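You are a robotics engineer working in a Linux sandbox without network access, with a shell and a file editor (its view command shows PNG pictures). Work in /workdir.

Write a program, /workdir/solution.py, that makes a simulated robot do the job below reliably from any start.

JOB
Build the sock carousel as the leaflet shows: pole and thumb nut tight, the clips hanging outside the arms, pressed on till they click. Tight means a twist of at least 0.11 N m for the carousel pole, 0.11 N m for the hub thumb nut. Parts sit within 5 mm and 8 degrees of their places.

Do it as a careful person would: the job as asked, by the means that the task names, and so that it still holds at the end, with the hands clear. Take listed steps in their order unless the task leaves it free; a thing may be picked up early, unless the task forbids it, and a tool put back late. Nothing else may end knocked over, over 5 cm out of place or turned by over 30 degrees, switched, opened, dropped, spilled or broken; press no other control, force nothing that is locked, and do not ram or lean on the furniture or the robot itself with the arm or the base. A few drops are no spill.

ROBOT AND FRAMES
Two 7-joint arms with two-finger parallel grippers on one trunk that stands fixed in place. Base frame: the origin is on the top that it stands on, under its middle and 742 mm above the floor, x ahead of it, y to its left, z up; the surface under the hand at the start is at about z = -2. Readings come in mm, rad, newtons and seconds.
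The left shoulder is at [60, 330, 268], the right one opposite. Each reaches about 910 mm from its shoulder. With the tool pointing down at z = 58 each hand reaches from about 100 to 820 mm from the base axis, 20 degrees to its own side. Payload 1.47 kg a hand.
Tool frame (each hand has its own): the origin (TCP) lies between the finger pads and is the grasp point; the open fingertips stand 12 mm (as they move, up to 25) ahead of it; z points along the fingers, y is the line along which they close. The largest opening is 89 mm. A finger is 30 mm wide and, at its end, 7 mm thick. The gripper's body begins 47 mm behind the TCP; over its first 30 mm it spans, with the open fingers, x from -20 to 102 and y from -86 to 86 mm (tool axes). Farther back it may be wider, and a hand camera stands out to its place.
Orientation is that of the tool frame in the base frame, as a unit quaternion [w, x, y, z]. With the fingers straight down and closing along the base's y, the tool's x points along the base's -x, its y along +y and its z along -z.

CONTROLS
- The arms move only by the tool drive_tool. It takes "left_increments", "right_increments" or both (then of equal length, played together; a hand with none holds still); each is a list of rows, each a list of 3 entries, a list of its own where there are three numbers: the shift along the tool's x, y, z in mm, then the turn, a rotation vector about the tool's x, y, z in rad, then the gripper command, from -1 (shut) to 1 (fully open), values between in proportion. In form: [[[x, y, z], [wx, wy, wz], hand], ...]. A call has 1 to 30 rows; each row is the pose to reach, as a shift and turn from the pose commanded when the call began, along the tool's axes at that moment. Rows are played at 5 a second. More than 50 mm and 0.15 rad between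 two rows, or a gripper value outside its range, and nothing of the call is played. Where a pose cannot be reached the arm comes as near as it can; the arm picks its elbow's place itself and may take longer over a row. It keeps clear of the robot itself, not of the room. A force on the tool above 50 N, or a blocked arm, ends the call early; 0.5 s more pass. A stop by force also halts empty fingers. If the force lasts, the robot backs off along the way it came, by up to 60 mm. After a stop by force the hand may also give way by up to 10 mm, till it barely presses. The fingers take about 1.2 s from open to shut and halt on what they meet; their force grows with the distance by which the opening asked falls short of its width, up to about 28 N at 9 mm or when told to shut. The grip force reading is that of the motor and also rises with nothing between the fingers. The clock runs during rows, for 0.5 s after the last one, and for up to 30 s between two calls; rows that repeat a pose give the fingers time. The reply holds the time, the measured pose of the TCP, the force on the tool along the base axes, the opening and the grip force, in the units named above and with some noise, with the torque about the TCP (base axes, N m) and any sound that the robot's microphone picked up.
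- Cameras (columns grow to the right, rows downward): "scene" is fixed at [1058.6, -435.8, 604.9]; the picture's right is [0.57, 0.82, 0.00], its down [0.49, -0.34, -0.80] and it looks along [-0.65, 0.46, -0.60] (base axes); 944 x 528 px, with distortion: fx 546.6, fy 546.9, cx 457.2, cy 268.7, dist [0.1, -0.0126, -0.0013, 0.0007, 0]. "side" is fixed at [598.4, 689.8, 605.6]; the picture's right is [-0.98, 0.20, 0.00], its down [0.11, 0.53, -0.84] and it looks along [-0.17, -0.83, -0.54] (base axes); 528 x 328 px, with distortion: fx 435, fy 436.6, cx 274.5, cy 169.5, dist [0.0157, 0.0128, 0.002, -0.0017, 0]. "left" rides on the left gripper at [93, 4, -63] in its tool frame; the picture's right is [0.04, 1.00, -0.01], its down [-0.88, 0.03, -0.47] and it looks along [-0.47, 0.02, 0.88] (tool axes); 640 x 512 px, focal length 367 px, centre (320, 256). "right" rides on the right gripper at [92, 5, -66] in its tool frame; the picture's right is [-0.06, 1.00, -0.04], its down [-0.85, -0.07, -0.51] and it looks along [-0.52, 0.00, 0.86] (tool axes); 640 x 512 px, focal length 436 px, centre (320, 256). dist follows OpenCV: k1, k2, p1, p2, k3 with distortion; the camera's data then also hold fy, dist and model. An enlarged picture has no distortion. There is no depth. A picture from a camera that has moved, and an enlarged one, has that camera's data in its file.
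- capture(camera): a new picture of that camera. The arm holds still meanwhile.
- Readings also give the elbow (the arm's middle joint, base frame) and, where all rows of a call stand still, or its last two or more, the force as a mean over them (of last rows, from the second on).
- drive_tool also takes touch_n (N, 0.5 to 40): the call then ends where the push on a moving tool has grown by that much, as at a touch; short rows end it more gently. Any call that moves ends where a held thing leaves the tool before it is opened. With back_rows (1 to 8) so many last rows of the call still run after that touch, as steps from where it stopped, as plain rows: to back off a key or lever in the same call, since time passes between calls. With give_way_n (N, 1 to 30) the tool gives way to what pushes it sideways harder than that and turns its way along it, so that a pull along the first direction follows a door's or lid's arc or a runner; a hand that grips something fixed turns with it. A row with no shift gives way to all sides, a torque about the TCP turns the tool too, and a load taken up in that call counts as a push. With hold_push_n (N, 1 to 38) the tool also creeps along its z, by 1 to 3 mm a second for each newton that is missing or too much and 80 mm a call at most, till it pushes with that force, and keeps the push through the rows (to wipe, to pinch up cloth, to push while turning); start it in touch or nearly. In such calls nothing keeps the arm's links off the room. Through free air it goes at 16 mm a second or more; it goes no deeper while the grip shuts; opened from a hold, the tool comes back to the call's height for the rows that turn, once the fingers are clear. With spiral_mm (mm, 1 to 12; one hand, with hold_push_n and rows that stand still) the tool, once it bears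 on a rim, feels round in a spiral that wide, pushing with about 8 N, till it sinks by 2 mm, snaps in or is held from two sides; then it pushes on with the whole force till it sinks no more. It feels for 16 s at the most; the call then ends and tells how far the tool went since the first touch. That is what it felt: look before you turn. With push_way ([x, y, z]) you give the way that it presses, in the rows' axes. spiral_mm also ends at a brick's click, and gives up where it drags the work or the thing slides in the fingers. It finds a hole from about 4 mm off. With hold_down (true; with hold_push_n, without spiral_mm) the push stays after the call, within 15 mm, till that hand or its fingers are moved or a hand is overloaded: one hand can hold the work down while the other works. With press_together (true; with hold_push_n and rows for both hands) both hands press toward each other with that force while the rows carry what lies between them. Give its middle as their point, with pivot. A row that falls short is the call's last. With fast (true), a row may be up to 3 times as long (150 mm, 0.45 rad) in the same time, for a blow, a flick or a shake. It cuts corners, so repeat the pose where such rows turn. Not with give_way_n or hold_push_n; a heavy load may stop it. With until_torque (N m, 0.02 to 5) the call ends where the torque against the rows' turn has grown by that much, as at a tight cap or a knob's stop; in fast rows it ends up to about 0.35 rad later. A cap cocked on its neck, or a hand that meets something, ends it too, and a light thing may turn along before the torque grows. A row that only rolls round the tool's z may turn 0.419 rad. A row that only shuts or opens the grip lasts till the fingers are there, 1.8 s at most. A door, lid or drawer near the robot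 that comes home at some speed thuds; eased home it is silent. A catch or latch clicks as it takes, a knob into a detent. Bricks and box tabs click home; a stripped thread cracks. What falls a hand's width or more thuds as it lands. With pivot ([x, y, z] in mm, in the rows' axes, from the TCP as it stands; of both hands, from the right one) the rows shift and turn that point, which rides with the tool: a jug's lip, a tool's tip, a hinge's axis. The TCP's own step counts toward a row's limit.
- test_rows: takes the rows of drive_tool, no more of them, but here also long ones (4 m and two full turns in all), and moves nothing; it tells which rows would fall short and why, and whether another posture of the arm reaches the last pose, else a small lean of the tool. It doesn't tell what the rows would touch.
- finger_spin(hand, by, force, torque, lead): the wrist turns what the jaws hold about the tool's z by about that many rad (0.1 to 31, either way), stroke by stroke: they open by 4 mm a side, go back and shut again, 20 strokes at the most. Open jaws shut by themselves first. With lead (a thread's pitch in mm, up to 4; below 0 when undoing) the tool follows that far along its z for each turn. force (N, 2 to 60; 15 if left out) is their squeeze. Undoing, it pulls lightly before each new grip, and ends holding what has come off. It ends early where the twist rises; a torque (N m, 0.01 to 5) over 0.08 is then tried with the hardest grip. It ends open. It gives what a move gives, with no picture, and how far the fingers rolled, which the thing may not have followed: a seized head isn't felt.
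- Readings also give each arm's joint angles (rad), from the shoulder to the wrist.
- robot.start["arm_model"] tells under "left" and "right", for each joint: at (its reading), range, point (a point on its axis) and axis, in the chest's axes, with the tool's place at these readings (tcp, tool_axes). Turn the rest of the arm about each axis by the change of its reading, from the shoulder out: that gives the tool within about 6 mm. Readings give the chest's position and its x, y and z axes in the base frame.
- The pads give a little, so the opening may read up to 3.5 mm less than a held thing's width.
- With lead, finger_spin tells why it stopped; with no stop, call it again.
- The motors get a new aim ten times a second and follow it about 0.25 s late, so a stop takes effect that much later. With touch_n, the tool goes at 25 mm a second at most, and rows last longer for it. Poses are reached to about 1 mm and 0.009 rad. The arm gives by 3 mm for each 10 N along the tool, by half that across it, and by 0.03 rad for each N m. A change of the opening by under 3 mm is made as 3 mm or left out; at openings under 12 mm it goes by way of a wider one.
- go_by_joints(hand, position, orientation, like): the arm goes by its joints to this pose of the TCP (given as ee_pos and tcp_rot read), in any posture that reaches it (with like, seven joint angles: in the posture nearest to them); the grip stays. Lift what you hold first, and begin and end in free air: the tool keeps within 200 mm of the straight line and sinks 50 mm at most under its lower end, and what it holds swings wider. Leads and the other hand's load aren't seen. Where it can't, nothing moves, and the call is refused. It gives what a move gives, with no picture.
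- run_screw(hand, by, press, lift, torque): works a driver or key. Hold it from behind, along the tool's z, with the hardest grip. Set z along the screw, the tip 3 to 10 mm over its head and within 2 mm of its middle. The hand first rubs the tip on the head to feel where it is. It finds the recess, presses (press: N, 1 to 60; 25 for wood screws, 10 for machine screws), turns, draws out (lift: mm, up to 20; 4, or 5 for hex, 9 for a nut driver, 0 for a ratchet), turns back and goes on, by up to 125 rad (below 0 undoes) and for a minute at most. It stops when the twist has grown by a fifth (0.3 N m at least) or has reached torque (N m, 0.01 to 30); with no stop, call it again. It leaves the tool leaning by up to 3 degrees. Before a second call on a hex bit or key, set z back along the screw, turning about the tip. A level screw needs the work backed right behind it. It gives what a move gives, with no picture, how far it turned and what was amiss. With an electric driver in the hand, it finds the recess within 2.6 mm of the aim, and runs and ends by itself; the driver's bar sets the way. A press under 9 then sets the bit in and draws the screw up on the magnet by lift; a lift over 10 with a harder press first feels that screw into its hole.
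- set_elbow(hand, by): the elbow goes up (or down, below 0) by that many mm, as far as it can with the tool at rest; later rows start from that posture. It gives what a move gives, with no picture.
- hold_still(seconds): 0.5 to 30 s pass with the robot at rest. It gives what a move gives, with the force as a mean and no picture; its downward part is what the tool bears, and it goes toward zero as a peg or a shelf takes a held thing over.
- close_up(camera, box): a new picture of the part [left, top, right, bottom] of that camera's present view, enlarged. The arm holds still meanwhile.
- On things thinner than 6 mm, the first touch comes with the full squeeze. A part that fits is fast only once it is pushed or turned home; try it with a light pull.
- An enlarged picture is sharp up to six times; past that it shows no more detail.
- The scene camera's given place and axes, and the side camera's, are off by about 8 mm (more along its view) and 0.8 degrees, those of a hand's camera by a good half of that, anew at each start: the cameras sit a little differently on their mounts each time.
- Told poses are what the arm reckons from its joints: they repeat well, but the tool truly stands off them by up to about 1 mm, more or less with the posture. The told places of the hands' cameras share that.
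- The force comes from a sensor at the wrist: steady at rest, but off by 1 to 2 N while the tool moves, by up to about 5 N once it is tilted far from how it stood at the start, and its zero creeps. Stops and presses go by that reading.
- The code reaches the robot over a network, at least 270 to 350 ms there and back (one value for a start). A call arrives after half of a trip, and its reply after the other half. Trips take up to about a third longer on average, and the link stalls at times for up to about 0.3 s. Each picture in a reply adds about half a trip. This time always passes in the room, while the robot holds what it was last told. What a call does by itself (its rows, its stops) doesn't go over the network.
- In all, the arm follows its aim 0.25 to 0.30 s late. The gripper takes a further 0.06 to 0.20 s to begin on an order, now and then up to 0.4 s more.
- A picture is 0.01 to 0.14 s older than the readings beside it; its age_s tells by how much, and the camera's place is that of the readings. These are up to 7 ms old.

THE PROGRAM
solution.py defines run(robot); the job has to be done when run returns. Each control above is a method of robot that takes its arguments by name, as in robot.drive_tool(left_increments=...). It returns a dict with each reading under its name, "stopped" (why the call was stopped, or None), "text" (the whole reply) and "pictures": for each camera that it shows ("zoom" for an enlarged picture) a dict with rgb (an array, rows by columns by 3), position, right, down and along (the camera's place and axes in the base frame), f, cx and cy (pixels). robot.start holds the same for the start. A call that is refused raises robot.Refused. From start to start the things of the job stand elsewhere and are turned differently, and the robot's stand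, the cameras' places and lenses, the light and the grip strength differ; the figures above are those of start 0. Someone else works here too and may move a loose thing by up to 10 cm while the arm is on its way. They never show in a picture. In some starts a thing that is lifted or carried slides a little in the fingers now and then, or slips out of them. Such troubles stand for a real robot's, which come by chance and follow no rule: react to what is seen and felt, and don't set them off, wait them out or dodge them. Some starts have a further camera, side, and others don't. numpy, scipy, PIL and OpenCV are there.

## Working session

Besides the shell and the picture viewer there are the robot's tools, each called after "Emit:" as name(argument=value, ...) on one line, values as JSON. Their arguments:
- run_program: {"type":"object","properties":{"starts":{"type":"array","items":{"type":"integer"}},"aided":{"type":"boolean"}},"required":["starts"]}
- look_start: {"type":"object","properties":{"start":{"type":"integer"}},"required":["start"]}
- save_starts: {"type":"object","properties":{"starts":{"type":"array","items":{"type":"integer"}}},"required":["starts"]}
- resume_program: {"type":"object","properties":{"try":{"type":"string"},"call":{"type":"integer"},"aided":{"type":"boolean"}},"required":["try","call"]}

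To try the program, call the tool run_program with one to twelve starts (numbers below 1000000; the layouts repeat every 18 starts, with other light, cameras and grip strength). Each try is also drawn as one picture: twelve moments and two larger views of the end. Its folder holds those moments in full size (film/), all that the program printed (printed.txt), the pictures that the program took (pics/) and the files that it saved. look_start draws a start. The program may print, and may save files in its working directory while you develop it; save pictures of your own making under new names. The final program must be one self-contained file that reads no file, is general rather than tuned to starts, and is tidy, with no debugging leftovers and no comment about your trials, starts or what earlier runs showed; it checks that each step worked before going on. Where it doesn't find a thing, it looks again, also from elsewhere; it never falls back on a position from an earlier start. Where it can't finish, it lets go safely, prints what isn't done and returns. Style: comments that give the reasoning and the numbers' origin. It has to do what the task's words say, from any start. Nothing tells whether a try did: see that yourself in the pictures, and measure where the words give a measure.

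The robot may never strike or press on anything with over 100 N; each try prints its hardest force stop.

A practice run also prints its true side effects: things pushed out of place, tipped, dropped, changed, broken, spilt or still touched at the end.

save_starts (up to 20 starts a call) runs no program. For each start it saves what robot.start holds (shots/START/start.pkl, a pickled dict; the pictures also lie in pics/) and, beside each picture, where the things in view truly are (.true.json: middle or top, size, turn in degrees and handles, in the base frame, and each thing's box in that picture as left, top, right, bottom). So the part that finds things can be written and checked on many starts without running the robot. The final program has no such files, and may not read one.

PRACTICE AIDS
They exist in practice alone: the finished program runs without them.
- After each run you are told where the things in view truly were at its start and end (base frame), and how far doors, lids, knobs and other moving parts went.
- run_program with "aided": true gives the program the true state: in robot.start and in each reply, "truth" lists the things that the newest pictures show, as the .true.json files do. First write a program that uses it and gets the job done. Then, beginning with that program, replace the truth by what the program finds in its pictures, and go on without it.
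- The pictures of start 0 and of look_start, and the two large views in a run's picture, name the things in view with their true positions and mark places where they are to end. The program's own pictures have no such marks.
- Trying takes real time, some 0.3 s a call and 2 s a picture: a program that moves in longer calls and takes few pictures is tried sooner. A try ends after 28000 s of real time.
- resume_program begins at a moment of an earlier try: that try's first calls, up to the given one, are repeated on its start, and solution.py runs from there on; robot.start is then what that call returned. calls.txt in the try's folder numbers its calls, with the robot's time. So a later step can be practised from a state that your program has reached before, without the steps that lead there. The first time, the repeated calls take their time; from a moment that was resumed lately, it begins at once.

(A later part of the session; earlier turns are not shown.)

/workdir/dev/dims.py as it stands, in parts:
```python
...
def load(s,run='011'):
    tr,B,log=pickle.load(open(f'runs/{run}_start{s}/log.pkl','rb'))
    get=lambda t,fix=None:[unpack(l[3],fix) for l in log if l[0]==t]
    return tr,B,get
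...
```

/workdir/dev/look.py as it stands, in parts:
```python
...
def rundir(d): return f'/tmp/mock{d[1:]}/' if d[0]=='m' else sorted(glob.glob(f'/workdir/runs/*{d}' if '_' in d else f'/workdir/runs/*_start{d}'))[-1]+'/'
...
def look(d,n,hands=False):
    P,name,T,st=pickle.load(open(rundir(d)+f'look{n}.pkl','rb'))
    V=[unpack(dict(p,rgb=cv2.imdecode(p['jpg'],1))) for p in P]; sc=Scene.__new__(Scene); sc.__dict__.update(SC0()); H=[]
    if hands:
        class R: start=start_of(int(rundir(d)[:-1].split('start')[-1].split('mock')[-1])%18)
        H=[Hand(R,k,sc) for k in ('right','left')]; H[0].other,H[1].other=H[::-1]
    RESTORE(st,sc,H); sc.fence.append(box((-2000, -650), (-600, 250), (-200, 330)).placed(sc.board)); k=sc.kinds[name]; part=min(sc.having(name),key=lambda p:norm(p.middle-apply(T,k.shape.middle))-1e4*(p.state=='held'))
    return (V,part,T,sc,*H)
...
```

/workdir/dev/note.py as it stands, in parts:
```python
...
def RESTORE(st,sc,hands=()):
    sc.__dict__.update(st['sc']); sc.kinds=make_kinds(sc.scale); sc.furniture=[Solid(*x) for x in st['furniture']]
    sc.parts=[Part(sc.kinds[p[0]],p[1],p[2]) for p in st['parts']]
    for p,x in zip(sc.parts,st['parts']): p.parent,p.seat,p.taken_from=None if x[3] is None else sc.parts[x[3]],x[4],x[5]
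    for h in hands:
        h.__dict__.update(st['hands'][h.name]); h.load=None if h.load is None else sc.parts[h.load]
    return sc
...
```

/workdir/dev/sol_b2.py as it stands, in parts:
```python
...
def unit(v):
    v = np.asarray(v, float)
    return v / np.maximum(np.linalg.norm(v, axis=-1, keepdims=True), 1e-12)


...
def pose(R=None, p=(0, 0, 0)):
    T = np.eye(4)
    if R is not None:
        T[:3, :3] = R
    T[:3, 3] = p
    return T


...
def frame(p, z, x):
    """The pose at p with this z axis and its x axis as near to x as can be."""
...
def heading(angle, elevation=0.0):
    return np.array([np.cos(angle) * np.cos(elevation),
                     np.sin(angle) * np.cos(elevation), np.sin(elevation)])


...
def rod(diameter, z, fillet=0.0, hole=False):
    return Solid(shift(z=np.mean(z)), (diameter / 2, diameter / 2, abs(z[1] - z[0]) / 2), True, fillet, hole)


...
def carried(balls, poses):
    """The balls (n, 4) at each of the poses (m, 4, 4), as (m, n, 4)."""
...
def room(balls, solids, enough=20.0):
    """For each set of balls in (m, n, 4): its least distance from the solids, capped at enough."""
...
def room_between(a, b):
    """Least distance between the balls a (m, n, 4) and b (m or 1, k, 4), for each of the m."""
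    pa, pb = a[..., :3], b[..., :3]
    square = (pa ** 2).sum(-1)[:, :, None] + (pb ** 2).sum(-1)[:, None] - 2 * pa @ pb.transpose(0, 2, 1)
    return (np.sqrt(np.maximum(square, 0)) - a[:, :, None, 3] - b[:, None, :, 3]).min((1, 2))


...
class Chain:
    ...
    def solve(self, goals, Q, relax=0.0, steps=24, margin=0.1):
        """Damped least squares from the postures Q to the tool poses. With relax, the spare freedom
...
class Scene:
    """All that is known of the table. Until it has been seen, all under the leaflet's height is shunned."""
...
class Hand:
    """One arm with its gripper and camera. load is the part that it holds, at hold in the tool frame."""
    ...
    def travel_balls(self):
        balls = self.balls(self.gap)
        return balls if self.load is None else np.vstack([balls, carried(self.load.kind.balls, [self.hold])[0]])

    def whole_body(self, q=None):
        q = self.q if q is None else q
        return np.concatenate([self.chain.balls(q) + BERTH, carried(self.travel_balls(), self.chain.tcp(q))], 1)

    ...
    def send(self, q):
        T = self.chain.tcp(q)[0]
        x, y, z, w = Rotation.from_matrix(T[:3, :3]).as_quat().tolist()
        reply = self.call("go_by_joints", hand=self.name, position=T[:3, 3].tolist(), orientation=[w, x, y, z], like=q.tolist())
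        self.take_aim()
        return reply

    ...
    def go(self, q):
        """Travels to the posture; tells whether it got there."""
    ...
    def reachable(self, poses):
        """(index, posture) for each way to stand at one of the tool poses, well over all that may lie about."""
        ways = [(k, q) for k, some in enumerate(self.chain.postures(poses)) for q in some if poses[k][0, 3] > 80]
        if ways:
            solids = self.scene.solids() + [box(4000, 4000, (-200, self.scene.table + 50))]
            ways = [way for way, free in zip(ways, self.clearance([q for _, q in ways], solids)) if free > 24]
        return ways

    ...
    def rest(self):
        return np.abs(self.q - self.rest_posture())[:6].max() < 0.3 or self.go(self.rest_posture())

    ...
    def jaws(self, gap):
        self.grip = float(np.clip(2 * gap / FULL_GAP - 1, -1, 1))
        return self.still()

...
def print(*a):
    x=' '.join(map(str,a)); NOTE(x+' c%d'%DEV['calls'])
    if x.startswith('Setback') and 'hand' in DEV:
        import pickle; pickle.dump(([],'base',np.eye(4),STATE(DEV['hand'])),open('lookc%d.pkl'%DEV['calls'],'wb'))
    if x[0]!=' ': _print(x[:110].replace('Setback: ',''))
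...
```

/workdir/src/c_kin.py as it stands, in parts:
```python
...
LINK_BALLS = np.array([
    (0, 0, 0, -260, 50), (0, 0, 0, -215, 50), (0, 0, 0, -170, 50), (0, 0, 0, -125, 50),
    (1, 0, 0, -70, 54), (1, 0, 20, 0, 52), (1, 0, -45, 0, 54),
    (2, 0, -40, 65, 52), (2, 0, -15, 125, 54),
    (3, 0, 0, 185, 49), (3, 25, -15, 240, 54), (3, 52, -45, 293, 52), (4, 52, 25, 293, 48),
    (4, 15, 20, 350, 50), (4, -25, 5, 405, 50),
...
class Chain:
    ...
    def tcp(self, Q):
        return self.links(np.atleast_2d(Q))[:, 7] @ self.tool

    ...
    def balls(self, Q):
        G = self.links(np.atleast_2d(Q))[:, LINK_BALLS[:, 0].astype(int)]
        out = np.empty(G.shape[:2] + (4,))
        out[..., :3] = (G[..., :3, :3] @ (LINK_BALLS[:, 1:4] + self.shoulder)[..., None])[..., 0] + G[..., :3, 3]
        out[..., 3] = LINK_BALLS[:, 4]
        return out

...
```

```bash
cd /workdir && sed -n '128,146p' runs/028_start77/log.txt | cut -c1-110; sed -n '310,560p' runs/028_start77/log.txt | grep "Setback\|seize\|^put\|inspect\|set down\|== done" | cut -c1-150; cat src/m_join.py
```

```text
    . 6.73 [-0.9 0.4 5.5] [0.2 -0.1]
    . 6.03 [-0.9 -0.7 7.2] [0.3 0.1]
    . 5.63 [-0.2 0.0 7.5] [0.1 -0.1]
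    . 5.33 [-0.3 0.2 8.7] [0.1 -0.1]
    . 4.73 [-1.0 0.1 10.0] [0.3 -0.2]
  try (0 0) H 5.23 of 14.9 [-1.0 0.1 10.0] at [-0.4 -0.2]
    . -1.77 [-1.0 0.1 10.0] [0.0 0.0]
  on arm H 5.23 [-1.0 0.1 10.0] 
    . 17.7 [0.0 0.0 0.0] [0.0 0.0]
    . 16.7 [-1.5 -0.1 4.0] [0.6 0.2]
    . 16.6 [-1.5 -0.2 8.0] [0.8 0.6]
    . 15.8 [-2.6 0.1 11.3] [0.7 0.4]
    . 14.7 [-3.2 0.1 14.0] [1.0 0.2]
    . 13.1 [-2.8 1.1 15.7] [0.3 0.5]
    . 10.4 [-1.9 0.8 15.7] [0.0 0.7]
  STOP drive_tool stopped in row 1 (right hand): the force on the tool passed its limit at 50 N (the readings 
  pressed arm H -0.08 [-0.5 -0.2 1.0] 
Setback: the fingers missed the arm. c264
  turn 2.00 4.92
== done arm t 856 real 2167
inspect arm 3 0.76 moved 0.97 0.03 [147.5 -258.1 9.8] up -1.00 #42 c485 E[ 0.5  0.9 -0.2] 175/175 yaw-112
seize arm left cost 2.95 grasp [66.4 0.0 -17.1] [-0.3 0.0 1.0] [1.0 0.0 0.3] w 11.2 tool z [-0.1 -0.2 -1.0]
Setback: there is no free way for the arm. c494
inspect arm 3 0.83 moved 0.45 0.01 [147.2 -258.4 10.0] up -1.00 #44 c513 E[ 0.2  0.6 -0. ] 175/175 yaw-112
seize arm left cost 2.95 grasp [66.4 0.0 -17.1] [-0.3 0.0 1.0] [1.0 0.0 0.3] w 11.2 tool z [-0.0 -0.2 -1.0]
Setback: there is no free way for the arm. c522
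inspect arm 3 0.68 moved 0.53 0.03 [200.2 -302.9 13.6] up 0.02 #46 c542 E[ 0.2  0.1 -0.4] 89/90 yaw-112
seize arm right cost 5.14 grasp [0.0 27.7 -12.6] [-0.0 -0.9 0.5] [-0.0 -0.5 -0.9] w 7.45 tool z [-0.5 -0.0 -0.9]
seize arm left cost 2.98 grasp [86.1 0.0 15.3] [-0.7 0.0 -0.7] [-0.7 0.0 0.7] w 11.2 tool z [-0.1 -0.8 -0.5]
inspect arm 3 0.73 moved 0.55 0.01 [300.5 42.0 261.2] up 0.87 #49 c568 E[-0.5  0.  -0.8] 29/31 yaw-112
seize arm right cost 2.45 grasp [12.7 0.0 22.7] [0.7 0.0 -0.7] [0.7 0.0 0.7] w 11.2 tool z [-0.3 0.7 -0.6]
put arm 0.42 tool z [-0.4 0.6 -0.7] q [-0.3 0.4 0.0 1.6 0.5 1.8 -2.5]
== done arm t 1137 real 2768
inspect arm 3 0.81 moved 0.17 0.02 [147.4 -258.3 10.0] up -1.00 #55 c632 E[ 0.4  0.7 -0. ] 174/175 yaw-115
seize arm left cost 2.95 grasp [66.4 0.0 -17.1] [-0.3 0.0 1.0] [1.0 0.0 0.3] w 11.2 tool z [-0.1 -0.2 -1.0]
Setback: there is no free way for the arm. c641
inspect arm 3 0.79 moved 0.19 0.00 [147.6 -258.4 9.9] up -1.00 #57 c663 E[ 0.6  0.6 -0.1] 174/175 yaw-115
seize arm left cost 2.96 grasp [66.4 0.0 -17.1] [-0.3 0.0 1.0] [1.0 0.0 0.3] w 11.2 tool z [-0.1 -0.2 -1.0]
Setback: there is no free way for the arm. c672
Setback: there is no free way for the arm. c683
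set down arm left [154.3 -237.0 34.5]
Setback: there is no free way for the arm. c683
Setback: there is no free way for the arm. c696
inspect arm 3 0.65 moved 0.80 0.01 [480.9 16.6 386.3] up -0.35 #61 c717 E[-0.1  0.6  0.3] 111/111 yaw-115
seize arm right cost 2.57 grasp [18.7 0.0 25.4] [0.5 0.0 -0.9] [0.9 0.0 0.5] w 11.2 tool z [-0.1 1.0 -0.1]
put arm 0.48 tool z [0.5 0.0 -0.9] q [0.0 -0.2 -0.0 2.5 0.1 0.4 -0.2]
# --------------------------------------------------------------------------
# Putting a part on, and making it fast.
# --------------------------------------------------------------------------

FIRM = 38.0         # N; push fits take up to about 35 N, and the robot stops itself at 50 N
TIGHT = 0.18        # N m; the job's 0.11 with a good margin, far from stripping a thread
ENOUGH = 0.115      # N m; and the nut's twist later passes through the pole's thread too

# Where to try for the way in, in steps of a joint's capture: along the hand camera's line of sight, which is
# the least sure, and across it. Each row follows a new look, since a miss may move the hub or the part.
TRIES = [[(0, 0)], [(0, 0), (1, 0), (-1, 0)], [(0, 0), (0, 1), (0, -1)], [(1, 1), (-1, -1), (1, -1), (-1, 1)],
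         [(2, 0), (-2, 0), (3, 0), (-3, 0)], [(0, 2), (0, -2), (2, 1), (-2, -1), (2, -1), (-2, 1)]]


def clicked(hand):
    return "snap" in hand.heard or "click" in hand.heard


def yielding(hand, lean=0.0):
    """The shift that takes the sideways force off, or all but lean times the push. The base stands loose and
    tips at 3.5 N sideways at the hub's height, and the arm yields about 0.25 mm to a newton."""
    force = hand.force - hand.zero
    return shift(*0.25 * (force + lean * force[2])[:2])


def push(hand, floor, limit, arm=None):
    """Lowers the tool step by step until it bears with limit N, is down to the height floor, or something clicks.
    arm is the pose of the carousel's arm if the push is on its end."""
    start = hand.T
    for _ in range(45):
        load, aside = (hand.force - hand.zero)[2], yielding(hand)
        note('    .', hand.T[2, 3] - floor, hand.force - hand.zero, (hand.T - start)[:3, 3] @ (np.eye(4) if arm is None else arm)[:3, :2])
        if load > limit or hand.T[2, 3] < floor or clicked(hand):
            return
        if arm is not None:
            # The pin lies 38 mm outside the base's rim and 225 mm over it: a push that leans in by 0.16 points
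            # at the rim and can't tip the carousel. Sideways the arm swings in its socket, so keep it straight.
            astray = np.clip((hand.T - start)[:3, 3] @ arm[:3, 1], -1.5, 1.5)
            aside = shift(*-0.2 * astray * arm[:2, 1]) @ yielding(hand, -0.16 * arm[:3, 0])
        # Against something firm the push grows by 1.5 to 3 N for each millimetre.
        down = np.clip((limit - load) / 2 + 0.5, 1.2, 3)
        if hand.slide(shift(z=-down) @ aside @ hand.aim, bearing=True)["stopped"]:
            return


def ease(hand):
    """Takes the push off without leaving the spot."""
    hand.slide(hand.T, 5, bearing=True)


def seated_tool(hand):
    """The tool's pose at which the held part is down on its seat."""
    return levelled(hand.load.parent.T @ hand.load.seat) @ inv(hand.hold)


def arrive(hand):
    """Brings the part high over a free seat. Tells whether it is held so that it can go on one."""
    scene, part = hand.scene, hand.load
    for _ in range(4):
        found = seat_stations(hand, part, [grasp_now(hand)])
        if not found:
            return False
        note('put', part.kind.name, found[0].cost, 'tool z', found[0].tool[:3, 2], 'q', found[0].q)
        part.parent, part.seat = free_seats(scene, part.kind)[0][found[0].target]
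        approach(found[0], shift(z=JOINTS[part.kind.name].entry + HOVER) @ found[0].tool)
        line_up(hand)
        if apart(seated_tool(hand), found[0].tool)[0] < 6:
            return True
    raise Trouble(f"the {part.kind.name} and its seat don't keep still")


def feel_in(hand, tries):
    """Lines the part up close over its seat and lowers it. Where it lands on a rim, it is raised
    and tried a little aside. Tells whether it is in."""
    joint, scale = JOINTS[hand.load.kind.name], hand.scene.scale
    height = joint.entry * scale
    for _ in range(3):
        tool = seated_tool(hand)
        hand.slide(shift(z=height + 6) @ tool, 10)
        line_up(hand)
        if apart(tool, seated_tool(hand))[0] < 2.5:
            break
        # The hub has spun or the part has slid, so the way to the seat may no longer be free.
        if apart(tool, seated_tool(hand))[0] > 10:
            hand.slide(shift(z=HOVER) @ hand.aim, 10)
            if not arrive(hand):
                raise Trouble(f"the {hand.load.kind.name} can no longer go on")
    tool = seated_tool(hand)
    axes = frame(tool[:3, 3], EZ, (tool @ (hand.mount - hand.hold))[:3, 3])[:3, :2] * joint.capture
    for offset in tries:
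        for over in (3.5, 2):
            hand.slide(shift(*axes @ offset + (height + over) * EZ) @ tool)
        hand.tare()
        push(hand, tool[2, 3] + 0.5, joint.feel)
        height = hand.T[2, 3] - tool[2, 3]
        note('  try', offset, 'H', height, 'of', joint.entry * scale, hand.force - hand.zero, 'at', (hand.T - tool)[:3, 3] @ axes / joint.capture)
        if height < joint.inside * scale:
            return True
        ease(hand)
        hand.slide(shift(z=3) @ hand.aim)
    hand.slide(shift(z=joint.entry * scale + 3 - height) @ hand.aim, 10)
    return False


def put_on(hand):
    """Carries the part to a free seat and sets it on; or passes it on, if it isn't held right for that."""
    part, name = hand.load, hand.load.kind.name
    check_hold(hand, [look_at_load(hand)])
    if not arrive(hand):
        return hand_over(hand, hand)
    if not any(feel_in(hand, tries) for tries in TRIES):
        hand.slide(shift(z=HOVER) @ hand.aim, 10)
        raise Trouble(f"the {name} does not find its way on")
    floor = seated_tool(hand)[2, 3]
    if name == "arm":
        # Half way in, the peg holds the arm; a harder push would swing it in the fingers.
        push(hand, floor + 7, 16)
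    if name == "clip":
        # The arm's end gives by 5 mm under the full push.
        push(hand, floor - 8, FIRM - 3, part.parent.T)
    note('  on', name, 'H', hand.T[2, 3] - floor, hand.force - hand.zero, hand.heard)
    ease(hand)
    let_go(hand, "fast" if name in ("hub", "cover") or (name == "clip" and clicked(hand)) else "set")


def from_above(hand, part, T, width, play, rolls):
    """The stations for fingers that point straight down, with their tips at T."""
    grasps = [Grasp(shift(z=tip_reach(width)) @ turn(EX, np.pi) @ turn(EZ, roll * DEG), width, 0) for roll in rolls]
    found = stations(hand, grasps, [T], hand.scene.solids(hand.scene.built()), LIFT, play)
    if not found:
        raise Trouble(f"the hand can't get over the {part.kind.name}")
    return found


def press_home(hand, part):
    """Presses an arm or a clip down with the shut fingers, over its peg or pin."""
    scale, seat = hand.scene.scale, levelled(part.parent.T @ part.seat)
    if part.kind.name == "arm":
        # 7 mm out from the peg, the 30 mm wide fingers still cover it and miss the spindle.
        station, arm = from_above(hand, part, seat @ shift(7, 0, 10 * scale), 0, 0, (0, 180))[0], None
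    else:
        station, arm = from_above(hand, part, seat @ shift(z=13 * scale), 0, 0, (90, 270))[0], seat
    hand.jaws(0)
    approach(station, shift(z=LIFT) @ station.tool)
    for over in (12, 4):
        hand.slide(shift(z=np.clip((part.T - seat)[2, 3], 0, 16) + over) @ station.tool, 15)
    hand.tare()
    push(hand, station.tool[2, 3] - 8, FIRM, arm)
    note('  pressed', part.kind.name, 'H', hand.T[2, 3] - station.tool[2, 3], hand.force - hand.zero, hand.heard)
    firm = clicked(hand) or (hand.force - hand.zero)[2] > FIRM
    ease(hand)
    hand.slide(shift(z=LIFT) @ hand.aim, 15)
    if not firm:
        raise Trouble(f"the fingers missed the {part.kind.name}")
    part.state = "fast"


def screw_tight(hand, part):
    """Takes the pole or the nut from above, runs it down its thread and tightens it."""
    measure_carousel(hand)
    scale, seat = hand.scene.scale, levelled(part.parent.T @ part.seat)
    # The pole is taken by the top 11 mm of its thick part, which keeps the spindle off the palm.
    width, tips = np.multiply((18, 158.5) if part.kind.name == "pole" else (30, 6), scale)
    found = from_above(hand, part, shift(z=(part.T - seat)[2, 3] + tips) @ seat, width, 24, range(0, 360, 30))
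    # The wrist needs room to roll the way that tightens.
    forward = np.sign(hand.chain.axis[6] @ hand.chain.tool[:3, 2])
    station = min(found, key=lambda s: s.cost + abs(s.q[6] * forward + 0.8))
    hand.jaws(station.opening)
    approach(station, shift(z=LIFT + 30) @ station.tool)
    hand.slide(shift(z=15) @ station.tool, 10, touch_n=5)
    hand.slide(station.tool, 5, touch_n=5)
    tight = False
    # The nut takes seven turns of its 1.25 mm thread, and one call makes two and a half.
    for _ in range(7 if apart(hand.T, station.tool)[0] < 3 else 0):
        reply = hand.call("finger_spin", hand=hand.name, by=16, force=20, torque=0.08, lead=1.25)
        note('  spin', reply["stopped"], reply.get('fingers rolled'), (hand.T - station.tool)[:3, 3], hand.q[6])
        hand.take_aim()
        hand.jaws(width + PLAY)
        if reply["stopped"]:
            hand.slide(pose(station.tool[:3, :3], hand.T[:3, 3]))
            tight = tighten(hand, width)
            if tight:
                break
    hand.slide(shift(z=LIFT + 30) @ hand.aim, 15)
    if not tight:
        raise Trouble(f"the {part.kind.name} does not come tight")
    part.state = "fast"


def tighten(hand, width):
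    """Turns on in small steps until the twist, read at rest, is TIGHT, or else for as long as
    the fingers take to slip, as they do on the thin pole. Tells whether the twist was ENOUGH."""
    hand.still(3)
    hand.tare()
    idle, twists = hand.torque[2], []
    hand.jaws(0)
    # By its own weight the base holds little more than the twist that is asked, so press it down.
    push(hand, hand.T[2, 3] - 3, 8)
    for _ in range(18):
        hand.slide(yielding(hand) @ hand.aim @ turn(EZ, 0.07), bearing=True)
        twists.append(hand.torque[2] - idle)
        # Single readings scatter by 0.03 N m.
        twist = np.median(twists[-5:])
        if twist > TIGHT and len(twists) > 4:
            break
    note('    twist', ' '.join('%.2f' % t for t in twists), hand.force - hand.zero)
    ease(hand)
    hand.jaws(width + PLAY)
    return twist > ENOUGH
```

```bash
cd /workdir && grep -n "BERTH\|LINK_BALLS" src/c_kin.py | head; sed -n '1,30p' src/c_kin.py; cat > dev/t1.py <<'E'
from look import *
for d,n in (('77','c494'),('77','c522'),('77','c672'),('77','c683'),('77','c696')):
    V,part,T,sc,R,L=look(d,n,True)
    h=L; q=h.q
    arm=h.chain.balls(q); tool=carried(h.travel_balls(),h.chain.tcp(q)); other=R.whole_body(); j=LINK_BALLS[:,0]
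    print(n,'L',h.T[:3,3].round(),q.round(2),'R',R.q.round(2),'\n   tool-other',room_between(tool,other).round(),'arm-other',room_between(arm[:,j>=2],other).round(),'post',room(arm[:,j>=2],[rod(120,(-50,1200))],400).round(),room(tool,[rod(120,(-50,1200))],400).round(),'cam',(h.T@h.mount)[:3,3].round())
E
./py dev/t1.py; grep -c REFUSED runs/028*/log.txt; grep -B6 -A3 "no free way" runs/028_start83/log.txt | cut -c1-150
```

```text
9:LINK_BALLS = np.array([
20:BERTH = np.array([0, 0, 0, 21.0])
81:        G = self.links(np.atleast_2d(Q))[:, LINK_BALLS[:, 0].astype(int)]
83:        out[..., :3] = (G[..., :3, :3] @ (LINK_BALLS[:, 1:4] + self.shoulder)[..., None])[..., 0] + G[..., :3, 3]
84:        out[..., 3] = LINK_BALLS[:, 4]
# --------------------------------------------------------------------------
# The robot's own shape and kinematics.
# --------------------------------------------------------------------------

FULL_GAP = 89.0

# Balls round the links of an arm that stands straight up (all joints zero),
# from its shoulder: (joints before it, x, y, z, radius), sized from pictures.
LINK_BALLS = np.array([
    (0, 0, 0, -260, 50), (0, 0, 0, -215, 50), (0, 0, 0, -170, 50), (0, 0, 0, -125, 50),
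    (1, 0, 0, -70, 54), (1, 0, 20, 0, 52), (1, 0, -45, 0, 54),
    (2, 0, -40, 65, 52), (2, 0, -15, 125, 54),
    (3, 0, 0, 185, 49), (3, 25, -15, 240, 54), (3, 52, -45, 293, 52), (4, 52, 25, 293, 48),
    (4, 15, 20, 350, 50), (4, -25, 5, 405, 50),
    (5, -25, 0, 460, 44), (5, -25, 0, 515, 44), (5, -25, 35, 575, 40), (5, -25, 45, 635, 42),
    (6, -30, -15, 635, 44), (6, -101, 0, 610, 44), (6, -101, 0, 665, 44), (7, -101, 0, 720, 43)], float)


# The robot itself stops a hand about 30 mm short of any link, so for each other the links count as thicker.
BERTH = np.array([0, 0, 0, 21.0])


def tip_reach(gap):
    """How far the fingertips stand ahead of the TCP. The fingers swing on 55 mm
    links: 12 mm when open, and the full 25 mm at an opening of 18 mm."""
    return np.sqrt(55.0 ** 2 - (gap / 2 - 9.0) ** 2) - 29.9


def finger_solids(gap):
    tip, y = tip_reach(gap), gap / 2
c494 L [ 170. -229.   76.] [1.3  0.44 0.06 1.96 0.09 0.6  2.51] R [-0.41 -0.45 -0.03  1.85 -0.01  1.7  -1.86] 
   tool-other [38.] arm-other [41.] post [30.] [161.] cam [ 206. -140.  122.]
c522 L [ 171. -229.   77.] [1.31 0.44 0.05 1.97 0.09 0.59 2.59] R [-0.41 -0.45 -0.03  1.85 -0.01  1.7  -1.74] 
   tool-other [39.] arm-other [41.] post [29.] [161.] cam [ 199. -138.  122.]
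c672 L [ 154. -237.   33.] [ 1.11  0.56  0.29  1.95 -0.12  0.52  2.72] R [-0.4  -0.45 -0.03  1.85 -0.01  1.7  -2.58] 
   tool-other [6.] arm-other [31.] post [52.] [159.] cam [ 186. -147.   78.]
c683 L [ 154. -237.   33.] [ 1.11  0.56  0.29  1.95 -0.12  0.52  2.72] R [-0.39 -0.4  -0.04  1.83  0.03  1.68 -0.16] 
   tool-other [5.] arm-other [31.] post [52.] [159.] cam [ 186. -147.   78.]
c696 L [ 154. -237.   33.] [ 1.11  0.56  0.29  1.95 -0.12  0.52  2.72] R [-0.39 -0.45 -0.04  1.86 -0.01  1.69 -2.34] 
   tool-other [5.] arm-other [31.] post [52.] [159.] cam [ 186. -147.   78.]
runs/028_start72/log.txt:0
runs/028_start76/log.txt:3
runs/028_start77/log.txt:117
runs/028_start78/log.txt:10
runs/028_start79/log.txt:1
runs/028_start80/log.txt:0
runs/028_start81/log.txt:1
runs/028_start82/log.txt:10
runs/028_start83/log.txt:2
runs/028_start84/log.txt:1
runs/028_start85/log.txt:6
runs/028_start86/log.txt:1
  held 0.50 [-0.2 0.0 -0.2] 0.07 #57 c563 E[-2.3 -4.6 -1.1] 64/64 yaw133
seize arm left cost 3.45 grasp [89.8 0.0 -2.1] [-1.0 0.0 0.3] [0.3 0.0 1.0] w 11.7 tool z [-0.2 -1.0 -0.1]
  shut [-0.2 0.5 0.4] gap 11.6 [1.2 1.5 0.1]
  REFUSED go_by_joints it found no way there; nothing moved
inspect arm 3 0.80 moved 4.20 0.01 [462.7 30.6 420.0] up 0.01 #58 c580 E[0.7 0.6 0. ] 90/90 yaw133
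seize arm right cost 2.28 grasp [31.8 0.0 23.9] [0.0 0.0 -1.0] [1.0 0.0 0.0] w 11.7 tool z [0.6 0.8 -0.0]
Setback: there is no free way for the arm. c584
  turn 0.00 51.2
  refit [0.3 -0.3 0.1] [0.3 -0.3 -0.1] (0.63 0.62 0.62)
  refit [-0.0 0.0 -0.0] [0.0 -0.0 0.0] (0.58)
```

```bash
cd /workdir && cat mk.sh; sed -n '30,145p' src/c_kin.py; grep -n -A8 "#57 c663" runs/028_start77/log.txt | cut -c1-150; sed -n '664,675p' runs/028_start77/calls.txt
```

```text
#!/bin/sh
# usage: mk.sh SECONDS files...   (practice build with a wall-clock watchdog)
S=$1; shift
cat "$@" > /workdir/solution.py
cat >> /workdir/solution.py <<EOT


_run = run
def run(robot):
    import threading, os, sys, _thread, time, faulthandler
    def dog():
        time.sleep($S); print('WATCHDOG'); _thread.interrupt_main()
        time.sleep(60); os._exit(1)
    threading.Thread(target=dog, daemon=True).start()
    try:
        _run(robot)
    except KeyboardInterrupt:
        import traceback; traceback.print_exc(file=sys.stdout)
EOT
python3 -m py_compile /workdir/solution.py
    tip, y = tip_reach(gap), gap / 2
    solids = []
    for side in (-1, 1):
        solids += [box(31, (side * y, side * (y + 7)), (tip - 40, tip), 1.5),
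                   box(15, (side * (y + 6), side * (y + 12)), (tip - 40, tip - 8)),
                   box(31, (side * (y + 1), side * (y + 22)), (tip - 56, tip - 38)),
                   box(31, (side * (y + 10), side * (y + 36)), (tip - 72, tip - 46)),
                   box(16, (side * 20, side * (54 + 0.36 * gap)), (-92, tip - 60))]
    return solids


def palm_solids(camera):
    """The gripper's body and, round the given place of its lens, the camera with its bracket."""
    return [box(52, 100, (-80, -47)), box(72, 98, (-135, -75)), box((-55, -30), 33, (-119, -80)),
            box(28, 28, (-28, 2)).placed(camera), box((10, 68), 12, (-28, -14)).placed(camera @ turn(EZ, np.pi / 2))]


class Chain:
    """One arm's kinematics, from the joint axes that the robot tells at the start."""

    def __init__(self, model, chest):
        self.lo, self.hi = np.array(model["range"]).T
        self.point, self.axis = apply(chest, model["point"]), unit(np.array(model["axis"]) @ chest[:3, :3].T)
        x, _, z = np.array(model["tool_axes"])
        self.tool = chest @ frame(model["tcp"], z, x)
        # Refer everything to the posture with all joints at zero.
        G = self.links(-np.array([model["at"]]))[0]
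        self.point = np.array([apply(G[i], self.point[i]) for i in range(7)])
        self.axis = np.array([G[i, :3, :3] @ self.axis[i] for i in range(7)])
        self.tool = G[7] @ self.tool
        self.shoulder = self.point[0]

    def links(self, Q):
        """For postures (m, 7): how the stand and each of the seven links are displaced, (m, 8, 4, 4)."""
        K = np.cross(np.eye(3)[None], self.axis[:, None])
        R = np.eye(3) + np.sin(Q)[..., None, None] * K + (1 - np.cos(Q))[..., None, None] * (K @ K)
        G = np.tile(np.eye(4), (len(Q), 8, 1, 1))
        G[:, 1:, :3, :3] = R
        G[:, 1:, :3, 3] = self.point - (R @ self.point[..., None])[..., 0]
        for i in range(2, 8):
            G[:, i] = G[:, i - 1] @ G[:, i]
        return G

    def tcp(self, Q):
        return self.links(np.atleast_2d(Q))[:, 7] @ self.tool

    def to_wrist(self, tools):
        """From the shoulder to the wrist, which lies 247 mm behind the TCP."""
        return tools[..., :3, 3] - 247 * tools[..., :3, 2] - self.shoulder

    def balls(self, Q):
        G = self.links(np.atleast_2d(Q))[:, LINK_BALLS[:, 0].astype(int)]
        out = np.empty(G.shape[:2] + (4,))
        out[..., :3] = (G[..., :3, :3] @ (LINK_BALLS[:, 1:4] + self.shoulder)[..., None])[..., 0] + G[..., :3, 3]
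        out[..., 3] = LINK_BALLS[:, 4]
        return out

    def solve(self, goals, Q, relax=0.0, steps=24, margin=0.1):
        """Damped least squares from the postures Q to the tool poses. With relax, the spare freedom
        draws the elbow up. Returns the postures and which of them reach, off the joints' stops."""
        Q = np.array(Q, float)
        for step in range(steps):
            G = self.links(Q)
            T = G[:, 7] @ self.tool
            # A length of 300 mm counts like one radian.
            error = np.hstack([(goals[..., :3, 3] - T[:, :3, 3]) / 300,
                               rotvec(goals[..., :3, :3] @ T[:, :3, :3].transpose(0, 2, 1))])
            if step == steps - 1 or (not relax and np.abs(error).max() < 2e-4):
                break
            axes = (G[:, :7, :3, :3] @ self.axis[..., None])[..., 0]
            points = (G[:, :7, :3, :3] @ self.point[..., None])[..., 0] + G[:, :7, :3, 3]
            Jt = np.concatenate([np.cross(axes, T[:, None, :3, 3] - points) / 300, axes], 2)
            J = Jt.transpose(0, 2, 1)
            wish = np.zeros_like(Q)
            if relax and step < steps - 6:
                wish = relax * (np.clip(Q, self.lo + 0.45, self.hi - 0.45) - Q) * 3
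                wish[:, 2] -= relax * Q[:, 2]
            rest = error[..., None] - J @ wish[..., None]
            move = wish + (Jt @ np.linalg.solve(J @ Jt + 4e-4 * np.eye(6), rest))[..., 0]
            Q += move / np.maximum(np.abs(move).max(1, keepdims=True) / 0.6, 1)
            if relax:
                Q[:, ::2] = wrap(Q[:, ::2])
            Q[:, 1::2] = np.clip(Q[:, 1::2], self.lo[1::2], self.hi[1::2])
            # The elbow is straight at 0.4 rad; stay on the bent side of that.
            Q[:, 3] = np.maximum(Q[:, 3], 0.62)
        inside = ((Q > self.lo + margin) & (Q < self.hi - margin)).all(1)
        return Q, inside & (np.abs(error).max(1) < 2e-3)

    def postures(self, goals):
        """For each of the tool poses: the postures that reach it, the most comfortable first."""
        goals = np.asarray(goals)
        seeds = np.array([(0, 0, 0, 1.7, 0, 1.3, 0), (0, 0, 0, 1.7, 1.5, 1.3, 0), (0, 0, 0, 1.7, -1.5, 1.3, 0),
                          (0, 0, 0, 1.7, 0, -0.8, 0), (0.9, 0, -0.9, 1.9, 0, 1.3, 0), (-0.9, 0, 0.9, 1.9, 0, 1.3, 0)])
        wrist = self.to_wrist(goals)
        Q = np.tile(seeds, (len(goals), 1, 1))
        Q[..., 0] += (np.arctan2(wrist[:, 1], wrist[:, 0]) * self.axis[0, 2])[:, None]
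        Q, goal = Q.reshape(-1, 7), np.repeat(goals, len(seeds), 0)
        roll = self.tcp(Q)[:, :3, :3].transpose(0, 2, 1) @ goal[:, :3, :3]
        Q[:, 6] = np.arctan2(roll[:, 1, 0] - roll[:, 0, 1], roll[:, 0, 0] + roll[:, 1, 1]) * self.axis[6, 2]
        Q, good = self.solve(goal, Q, relax=0.15)
        found = []
        for some, ok in zip(Q.reshape(len(goals), -1, 7), good.reshape(len(goals), -1)):
            distinct = []
            for q in sorted(some[ok], key=self.strain):
                if all(np.abs(q - other).max() > 0.25 for other in distinct):
                    distinct.append(q)
            found.append(distinct)
        return found

    def strain(self, q):
        """How poor a posture is: near a stop, elbow swung out, elbow or wrist nearly straight."""
        near_stop = np.maximum(0.5 - np.minimum(q - self.lo, self.hi - q), 0)
        return (8 * (near_stop ** 2).sum() + 0.3 * q[2] ** 2 + 0.05 * q[4] ** 2
                + 4 * max(1.0 - q[3], 0) ** 2 + 4 * max(0.45 - abs(q[5]), 0) ** 2)


422:inspect arm 3 0.79 moved 0.19 0.00 [147.6 -258.4 9.9] up -1.00 #57 c663 E[ 0.6  0.6 -0.1] 174/175 yaw-115
423-seize arm left cost 2.96 grasp [66.4 0.0 -17.1] [-0.3 0.0 1.0] [1.0 0.0 0.3] w 11.2 tool z [-0.1 -0.2 -1.0]
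424-  shut [-0.2 0.4 0.5] gap 11.2 [-0.1 0.3 -0.3]
425-  REFUSED go_by_joints it found no way there; nothing moved
426-  REFUSED go_by_joints it found no way there; nothing moved
427-  REFUSED go_by_joints it found no way there; nothing moved
428-  REFUSED go_by_joints it found no way there; nothing moved
429-  REFUSED go_by_joints it found no way there; nothing moved
430-  REFUSED go_by_joints it found no way there; nothing moved
664 1231.7 s go_by_joints
665 1232.8 s drive_tool
666 1234.4 s go_by_joints
667 1237.2 s go_by_joints
668 1240.1 s go_by_joints
669 1242.6 s drive_tool
670 1244.8 s drive_tool
671 1246.5 s drive_tool
672 1247.5 s drive_tool
673 1255.9 s go_by_joints
674 1256.2 s close_up
675 1260.0 s go_by_joints
```

```bash
cd /workdir && ./py - <<'E' > exp/state77.py
from look import *
st=pickle.load(open(rundir('77')+'look2.pkl','rb'))[3]
import base64,zlib
print('import pickle,base64,zlib\nST=pickle.loads(zlib.decompress(base64.b64decode(%r)))'%base64.b64encode(zlib.compress(pickle.dumps(st))))
E
cat > exp/probe.py <<'E'
def run(robot):
    sc=Scene(); R,L=Hand(robot,'right',sc),Hand(robot,'left',sc); R.other,L.other=L,R
    RESTORE(ST,sc); j=LINK_BALLS[:,0]
    def gaps(q):
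        arm=L.chain.balls(q); tool=carried(L.travel_balls(),L.chain.tcp(q)); other=R.whole_body()
        return 't-o %d a-o %d post %d %d'%(room_between(tool,other)[0],room_between(arm[:,j>=2],other)[0],room(arm[:,j>=2],[rod(120,(-50,1200))],400)[0],room(tool,[rod(120,(-50,1200))],400)[0])
    def test(up):
        v=(L.T[:3,:3].T@np.array(up,float))
        r=robot.test_rows(left_increments=[[(v*k/6).tolist(),[0,0,0],L.grip] for k in range(1,7)]); print('  test',up,r['text'][:330].replace('\n',' '))
    R.go(np.array([-0.4,-0.45,-0.03,1.85,-0.01,1.7,-2.58])); L.jaws(20)
    q0=np.array([1.11,0.56,0.29,1.95,-0.12,0.52,2.72]); T0=L.chain.tcp(q0)[0]
    qa=np.array([1.3,0.44,0.06,1.96,0.09,0.6,2.51])
    print('go',L.go(qa),L.q.round(2),gaps(L.q))
    test((0,0,60)); test((-40,0,0)); test((0,-40,0)); test((0,0,-30))
    for seed,name in ((qa,'a'),(q0,'b')):
      for base,way in (((230,-230,90),(-10,0,0)),((230,-150,90),(-10,0,0)),((230,-300,120),(-10,0,0))):
        last=None
        for k in range(16):
            T=pose(T0[:3,:3],np.add(base,np.multiply(k,way)))
            (q,),(ok,)=L.chain.solve(T,[seed])
            try:
                if k==0:
                    if not L.go(q): print('no start',base); break
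                else: L.send(q)
                last=(L.T[:3,3].round(),gaps(L.q),np.abs(L.q-q).max().round(2))
            except robot.Refused as e:
                print(name,'last',last,'refused',gaps(q),str(e)[:40]); test(np.multiply(3,way)); break
        else: print(name,'all',last)
E
./mk.sh 900 src/*_*.py dev/note.py exp/state77.py exp/probe.py
```

```text
(no output)
```

Emit:
run_program(starts=[77], aided=true)

```text
start 77: the program ran to its end; ended at 95 s after 75 calls; force stops 0; side effects: none; picture: runs/029_start77/film.png
truly, at the start (base frame, mm): arm hub middle [402.0, -331.0, 17.0], turned 1.0 degrees; hub cover middle [393.0, -222.0, 14.0], turned -162.0 degrees; carousel arm middle [276.0, -373.0, 26.0], turned -173.0 degrees; carousel arm middle [200.0, -303.0, 14.0], turned -85.0 degrees; carousel arm middle [147.0, -259.0, 10.0], turned 73.0 degrees; carousel arm middle [279.0, -280.0, 26.0], turned -4.0 degrees; carousel arm middle [282.0, -243.0, 26.0], turned -4.0 degrees; carousel arm middle [280.0, -183.0, 20.0], turned -141.0 degrees; carousel pole middle [731.0, -244.0, 24.0], turned 86.0 degrees; hub thumb nut middle [662.0, -304.0, 15.0], turned 54.0 degrees; sock clip middle [618.0, -392.0, 36.0], turned -112.0 degrees; sock clip middle [657.0, -401.0, 35.0], turned -73.0 degrees; sock clip middle [703.0, -389.0, 36.0], turned -94.0 degrees; sock clip middle [743.0, -405.0, 35.0], turned -80.0 degrees; sock clip middle [774.0, -394.0, 36.0], turned -94.0 degrees; sock clip middle [809.0, -396.0, 36.0], turned -94.0 degrees
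truly, at the end (base frame, mm): arm hub middle [402.0, -331.0, 17.0], turned 1.0 degrees; hub cover middle [393.0, -222.0, 14.0], turned -162.0 degrees; carousel arm middle [276.0, -373.0, 26.0], turned -173.0 degrees; carousel arm middle [200.0, -303.0, 14.0], turned -85.0 degrees; carousel arm middle [147.0, -259.0, 10.0], turned 73.0 degrees; carousel arm middle [279.0, -280.0, 26.0], turned -4.0 degrees; carousel arm middle [282.0, -243.0, 26.0], turned -4.0 degrees; carousel arm middle [280.0, -183.0, 20.0], turned -141.0 degrees; carousel pole middle [731.0, -244.0, 24.0], turned 86.0 degrees; hub thumb nut middle [662.0, -304.0, 15.0], turned 54.0 degrees; sock clip middle [618.0, -392.0, 36.0], turned -112.0 degrees; sock clip middle [657.0, -401.0, 35.0], turned -73.0 degrees; sock clip middle [703.0, -389.0, 36.0], turned -94.0 degrees; sock clip middle [743.0, -405.0, 35.0], turned -80.0 degrees; sock clip middle [774.0, -394.0, 36.0], turned -94.0 degrees; sock clip middle [809.0, -396.0, 36.0], turned -94.0 degrees
left hand would fall short: row 6 (row 6: the arm would meet the other arm; short by 10.0 mm and 0.0 rad; no clear posture reaches the last pose from here; it does with the tool turned by [0.087, 0.244, -0.035] rad about the base axes)
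  test (-40, 0, 0) left hand would fall short: row 3, 4, 5, 6 (row 3: the arm would meet the other arm; short by 8.0 mm and 0.0 rad; no clear posture reaches the last pose from here; it does with the tool turned by [0.087, 0.244, -0.035] rad about the base axes)
  test (0, -40, 0) left hand would fall short: row 5, 6 (row 5: the arm would meet the other arm; short by 9.0 mm and 0.0 rad; no clear posture reaches the last pose from here; it does with the tool turned by [0.087, 0.244, -0.035] rad about the base axes)
  test (0, 0, -30) every row is in reach
a last (array([ 160., -230.,   90.]), 't-o 27 a-o 31 post 23 157', np.float64(0.02)) refused t-o 21 a-o 25 post 20 151 it found no way there; nothing moved
  test [-30   0   0] left hand would fall short: row 1, 2, 3, 4, 5, 6 (row 1: the arm would meet the other arm; short by 4.0 mm and 0.0 rad; no clear posture reaches the last pose from here; it does with the tool turned by [0.07, 0.244, -0.035] rad about the base axes)
a all (array([  80., -150.,   90.]), 't-o 65 a-o 71 post -20 46', np.float64(0.02))
a last (array([ 180., -300.,  120.]), 't-o 3 a-o 13 post 25 219', np.float64(0.0)) refused t-o -6 a-o 3 post 24 212 it found no way there; nothing moved
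  test [-30   0   0] left hand would fall short: row 2, 3, 4, 5, 6 (row 2: the arm would meet the other arm; short by 6.0 mm and 0.0 rad; no clear posture reaches the last pose from here)
b last (array([ 160., -230.,   90.]), 't-o 28 a-o 32 post 50 157', np.float64(0.01)) refused t-o 21 a-o 26 post 43 151 it found no way there; nothing moved
  test [-30   0   0] left hand would fall short: row 1, 2, 3, 4, 5, 6 (row 1: the arm would meet the other arm; short by 4.0 mm and 0.0 rad; no clear posture reaches the last pose from here; it does with the tool turned by [0.07, 0.244, -0.035] rad about the base axes)
b all (array([  80., -150.,   90.]), 't-o 64 a-o 71 post -17 45', np.float64(0.02))
b last (array([ 180., -300.,  120.]), 't-o 3 a-o 13 post 45 220', np.float64(0.01)) refused t-o -6 a-o 3 post 45 212 it found no way there; nothing moved
  test [-30   0   0] left hand would fall short: row 2, 3, 4, 5, 6 (row 2: the arm would meet the other arm; short by 6.0 mm and 0.0 rad; no clear posture reaches the last pose from here)
```

```bash
cd /workdir && cat > exp/probe.py <<'E'
import re
def run(robot):
    sc=Scene(); R,L=Hand(robot,'right',sc),Hand(robot,'left',sc); R.other,L.other=L,R
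    RESTORE(ST,sc); rng=np.random.default_rng(1); out=[]
    R.rest(); L.rest()
    for h in (L,R):
        h.jaws(20); n=0
        for _ in range(600):
            a=rng.uniform(-0.2,1.3); r=rng.uniform(150,260)
            p=np.array([60+r*np.cos(a),-330+r*np.sin(a),rng.uniform(90,140)])
            T=frame(p,np.append(rng.normal(0,0.35,2),-1),heading(rng.uniform(0,6.3)))
            ways=h.reachable([T])
            if not ways or not h.go(ways[0][1]): continue
            for k in range(5):
                d=unit(np.array([60,-330,p[2]])-p+rng.normal(0,50,3))*150; v=h.T[:3,:3].T@d
                r=robot.test_rows(**{h.name+'_increments':[[(v*k/30).tolist(),[0,0,0],h.grip] for k in range(1,31)]})
                out.append((h.name,h.q,h.other.q,h.T,d,r['text']))
            n+=1
            if n>=36: break
        h.rest()
    pickle.dump(out,open('probe.pkl','wb')); print(len(out))
E
./mk.sh 1500 src/*_*.py dev/note.py exp/state77.py exp/probe.py
```

```text
(no output)
```

Emit:
run_program(starts=[77], aided=true)

```text
start 77: the program ran to its end; ended at 450 s after 477 calls; force stops 0; side effects: none; picture: runs/030_start77/film.png
truly, at the start (base frame, mm): arm hub middle [402.0, -331.0, 17.0], turned 1.0 degrees; hub cover middle [393.0, -222.0, 14.0], turned -162.0 degrees; carousel arm middle [276.0, -373.0, 26.0], turned -173.0 degrees; carousel arm middle [200.0, -303.0, 14.0], turned -85.0 degrees; carousel arm middle [147.0, -259.0, 10.0], turned 73.0 degrees; carousel arm middle [279.0, -280.0, 26.0], turned -4.0 degrees; carousel arm middle [282.0, -243.0, 26.0], turned -4.0 degrees; carousel arm middle [280.0, -183.0, 20.0], turned -141.0 degrees; carousel pole middle [731.0, -244.0, 24.0], turned 86.0 degrees;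 hub thumb nut middle [662.0, -304.0, 15.0], turned 54.0 degrees; sock clip middle [618.0, -392.0, 36.0], turned -112.0 degrees; sock clip middle [657.0, -401.0, 35.0], turned -73.0 degrees; sock clip middle [703.0, -389.0, 36.0], turned -94.0 degrees; sock clip middle [743.0, -405.0, 35.0], turned -80.0 degrees; sock clip middle [774.0, -394.0, 36.0], turned -94.0 degrees; sock clip middle [809.0, -396.0, 36.0], turned -94.0 degrees
truly, at the end (base frame, mm): arm hub middle [402.0, -331.0, 17.0], turned 1.0 degrees; hub cover middle [393.0, -222.0, 14.0], turned -162.0 degrees; carousel arm middle [276.0, -373.0, 26.0], turned -173.0 degrees; carousel arm middle [200.0, -303.0, 14.0], turned -85.0 degrees; carousel arm middle [147.0, -259.0, 10.0], turned 73.0 degrees; carousel arm middle [279.0, -280.0, 26.0], turned -4.0 degrees; carousel arm middle [282.0, -243.0, 26.0], turned -4.0 degrees; carousel arm middle [280.0, -183.0, 20.0], turned -141.0 degrees; carousel pole middle [731.0, -244.0, 24.0], turned 86.0 degrees; hub thumb nut middle [662.0, -304.0, 15.0], turned 54.0 degrees; sock clip middle [618.0, -392.0, 36.0], turned -112.0 degrees; sock clip middle [657.0, -401.0, 35.0], turned -73.0 degrees; sock clip middle [703.0, -389.0, 36.0], turned -94.0 degrees; sock clip middle [743.0, -405.0, 35.0], turned -80.0 degrees; sock clip middle [774.0, -394.0, 36.0], turned -94.0 degrees; sock clip middle [809.0, -396.0, 36.0], turned -94.0 degrees
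360
```

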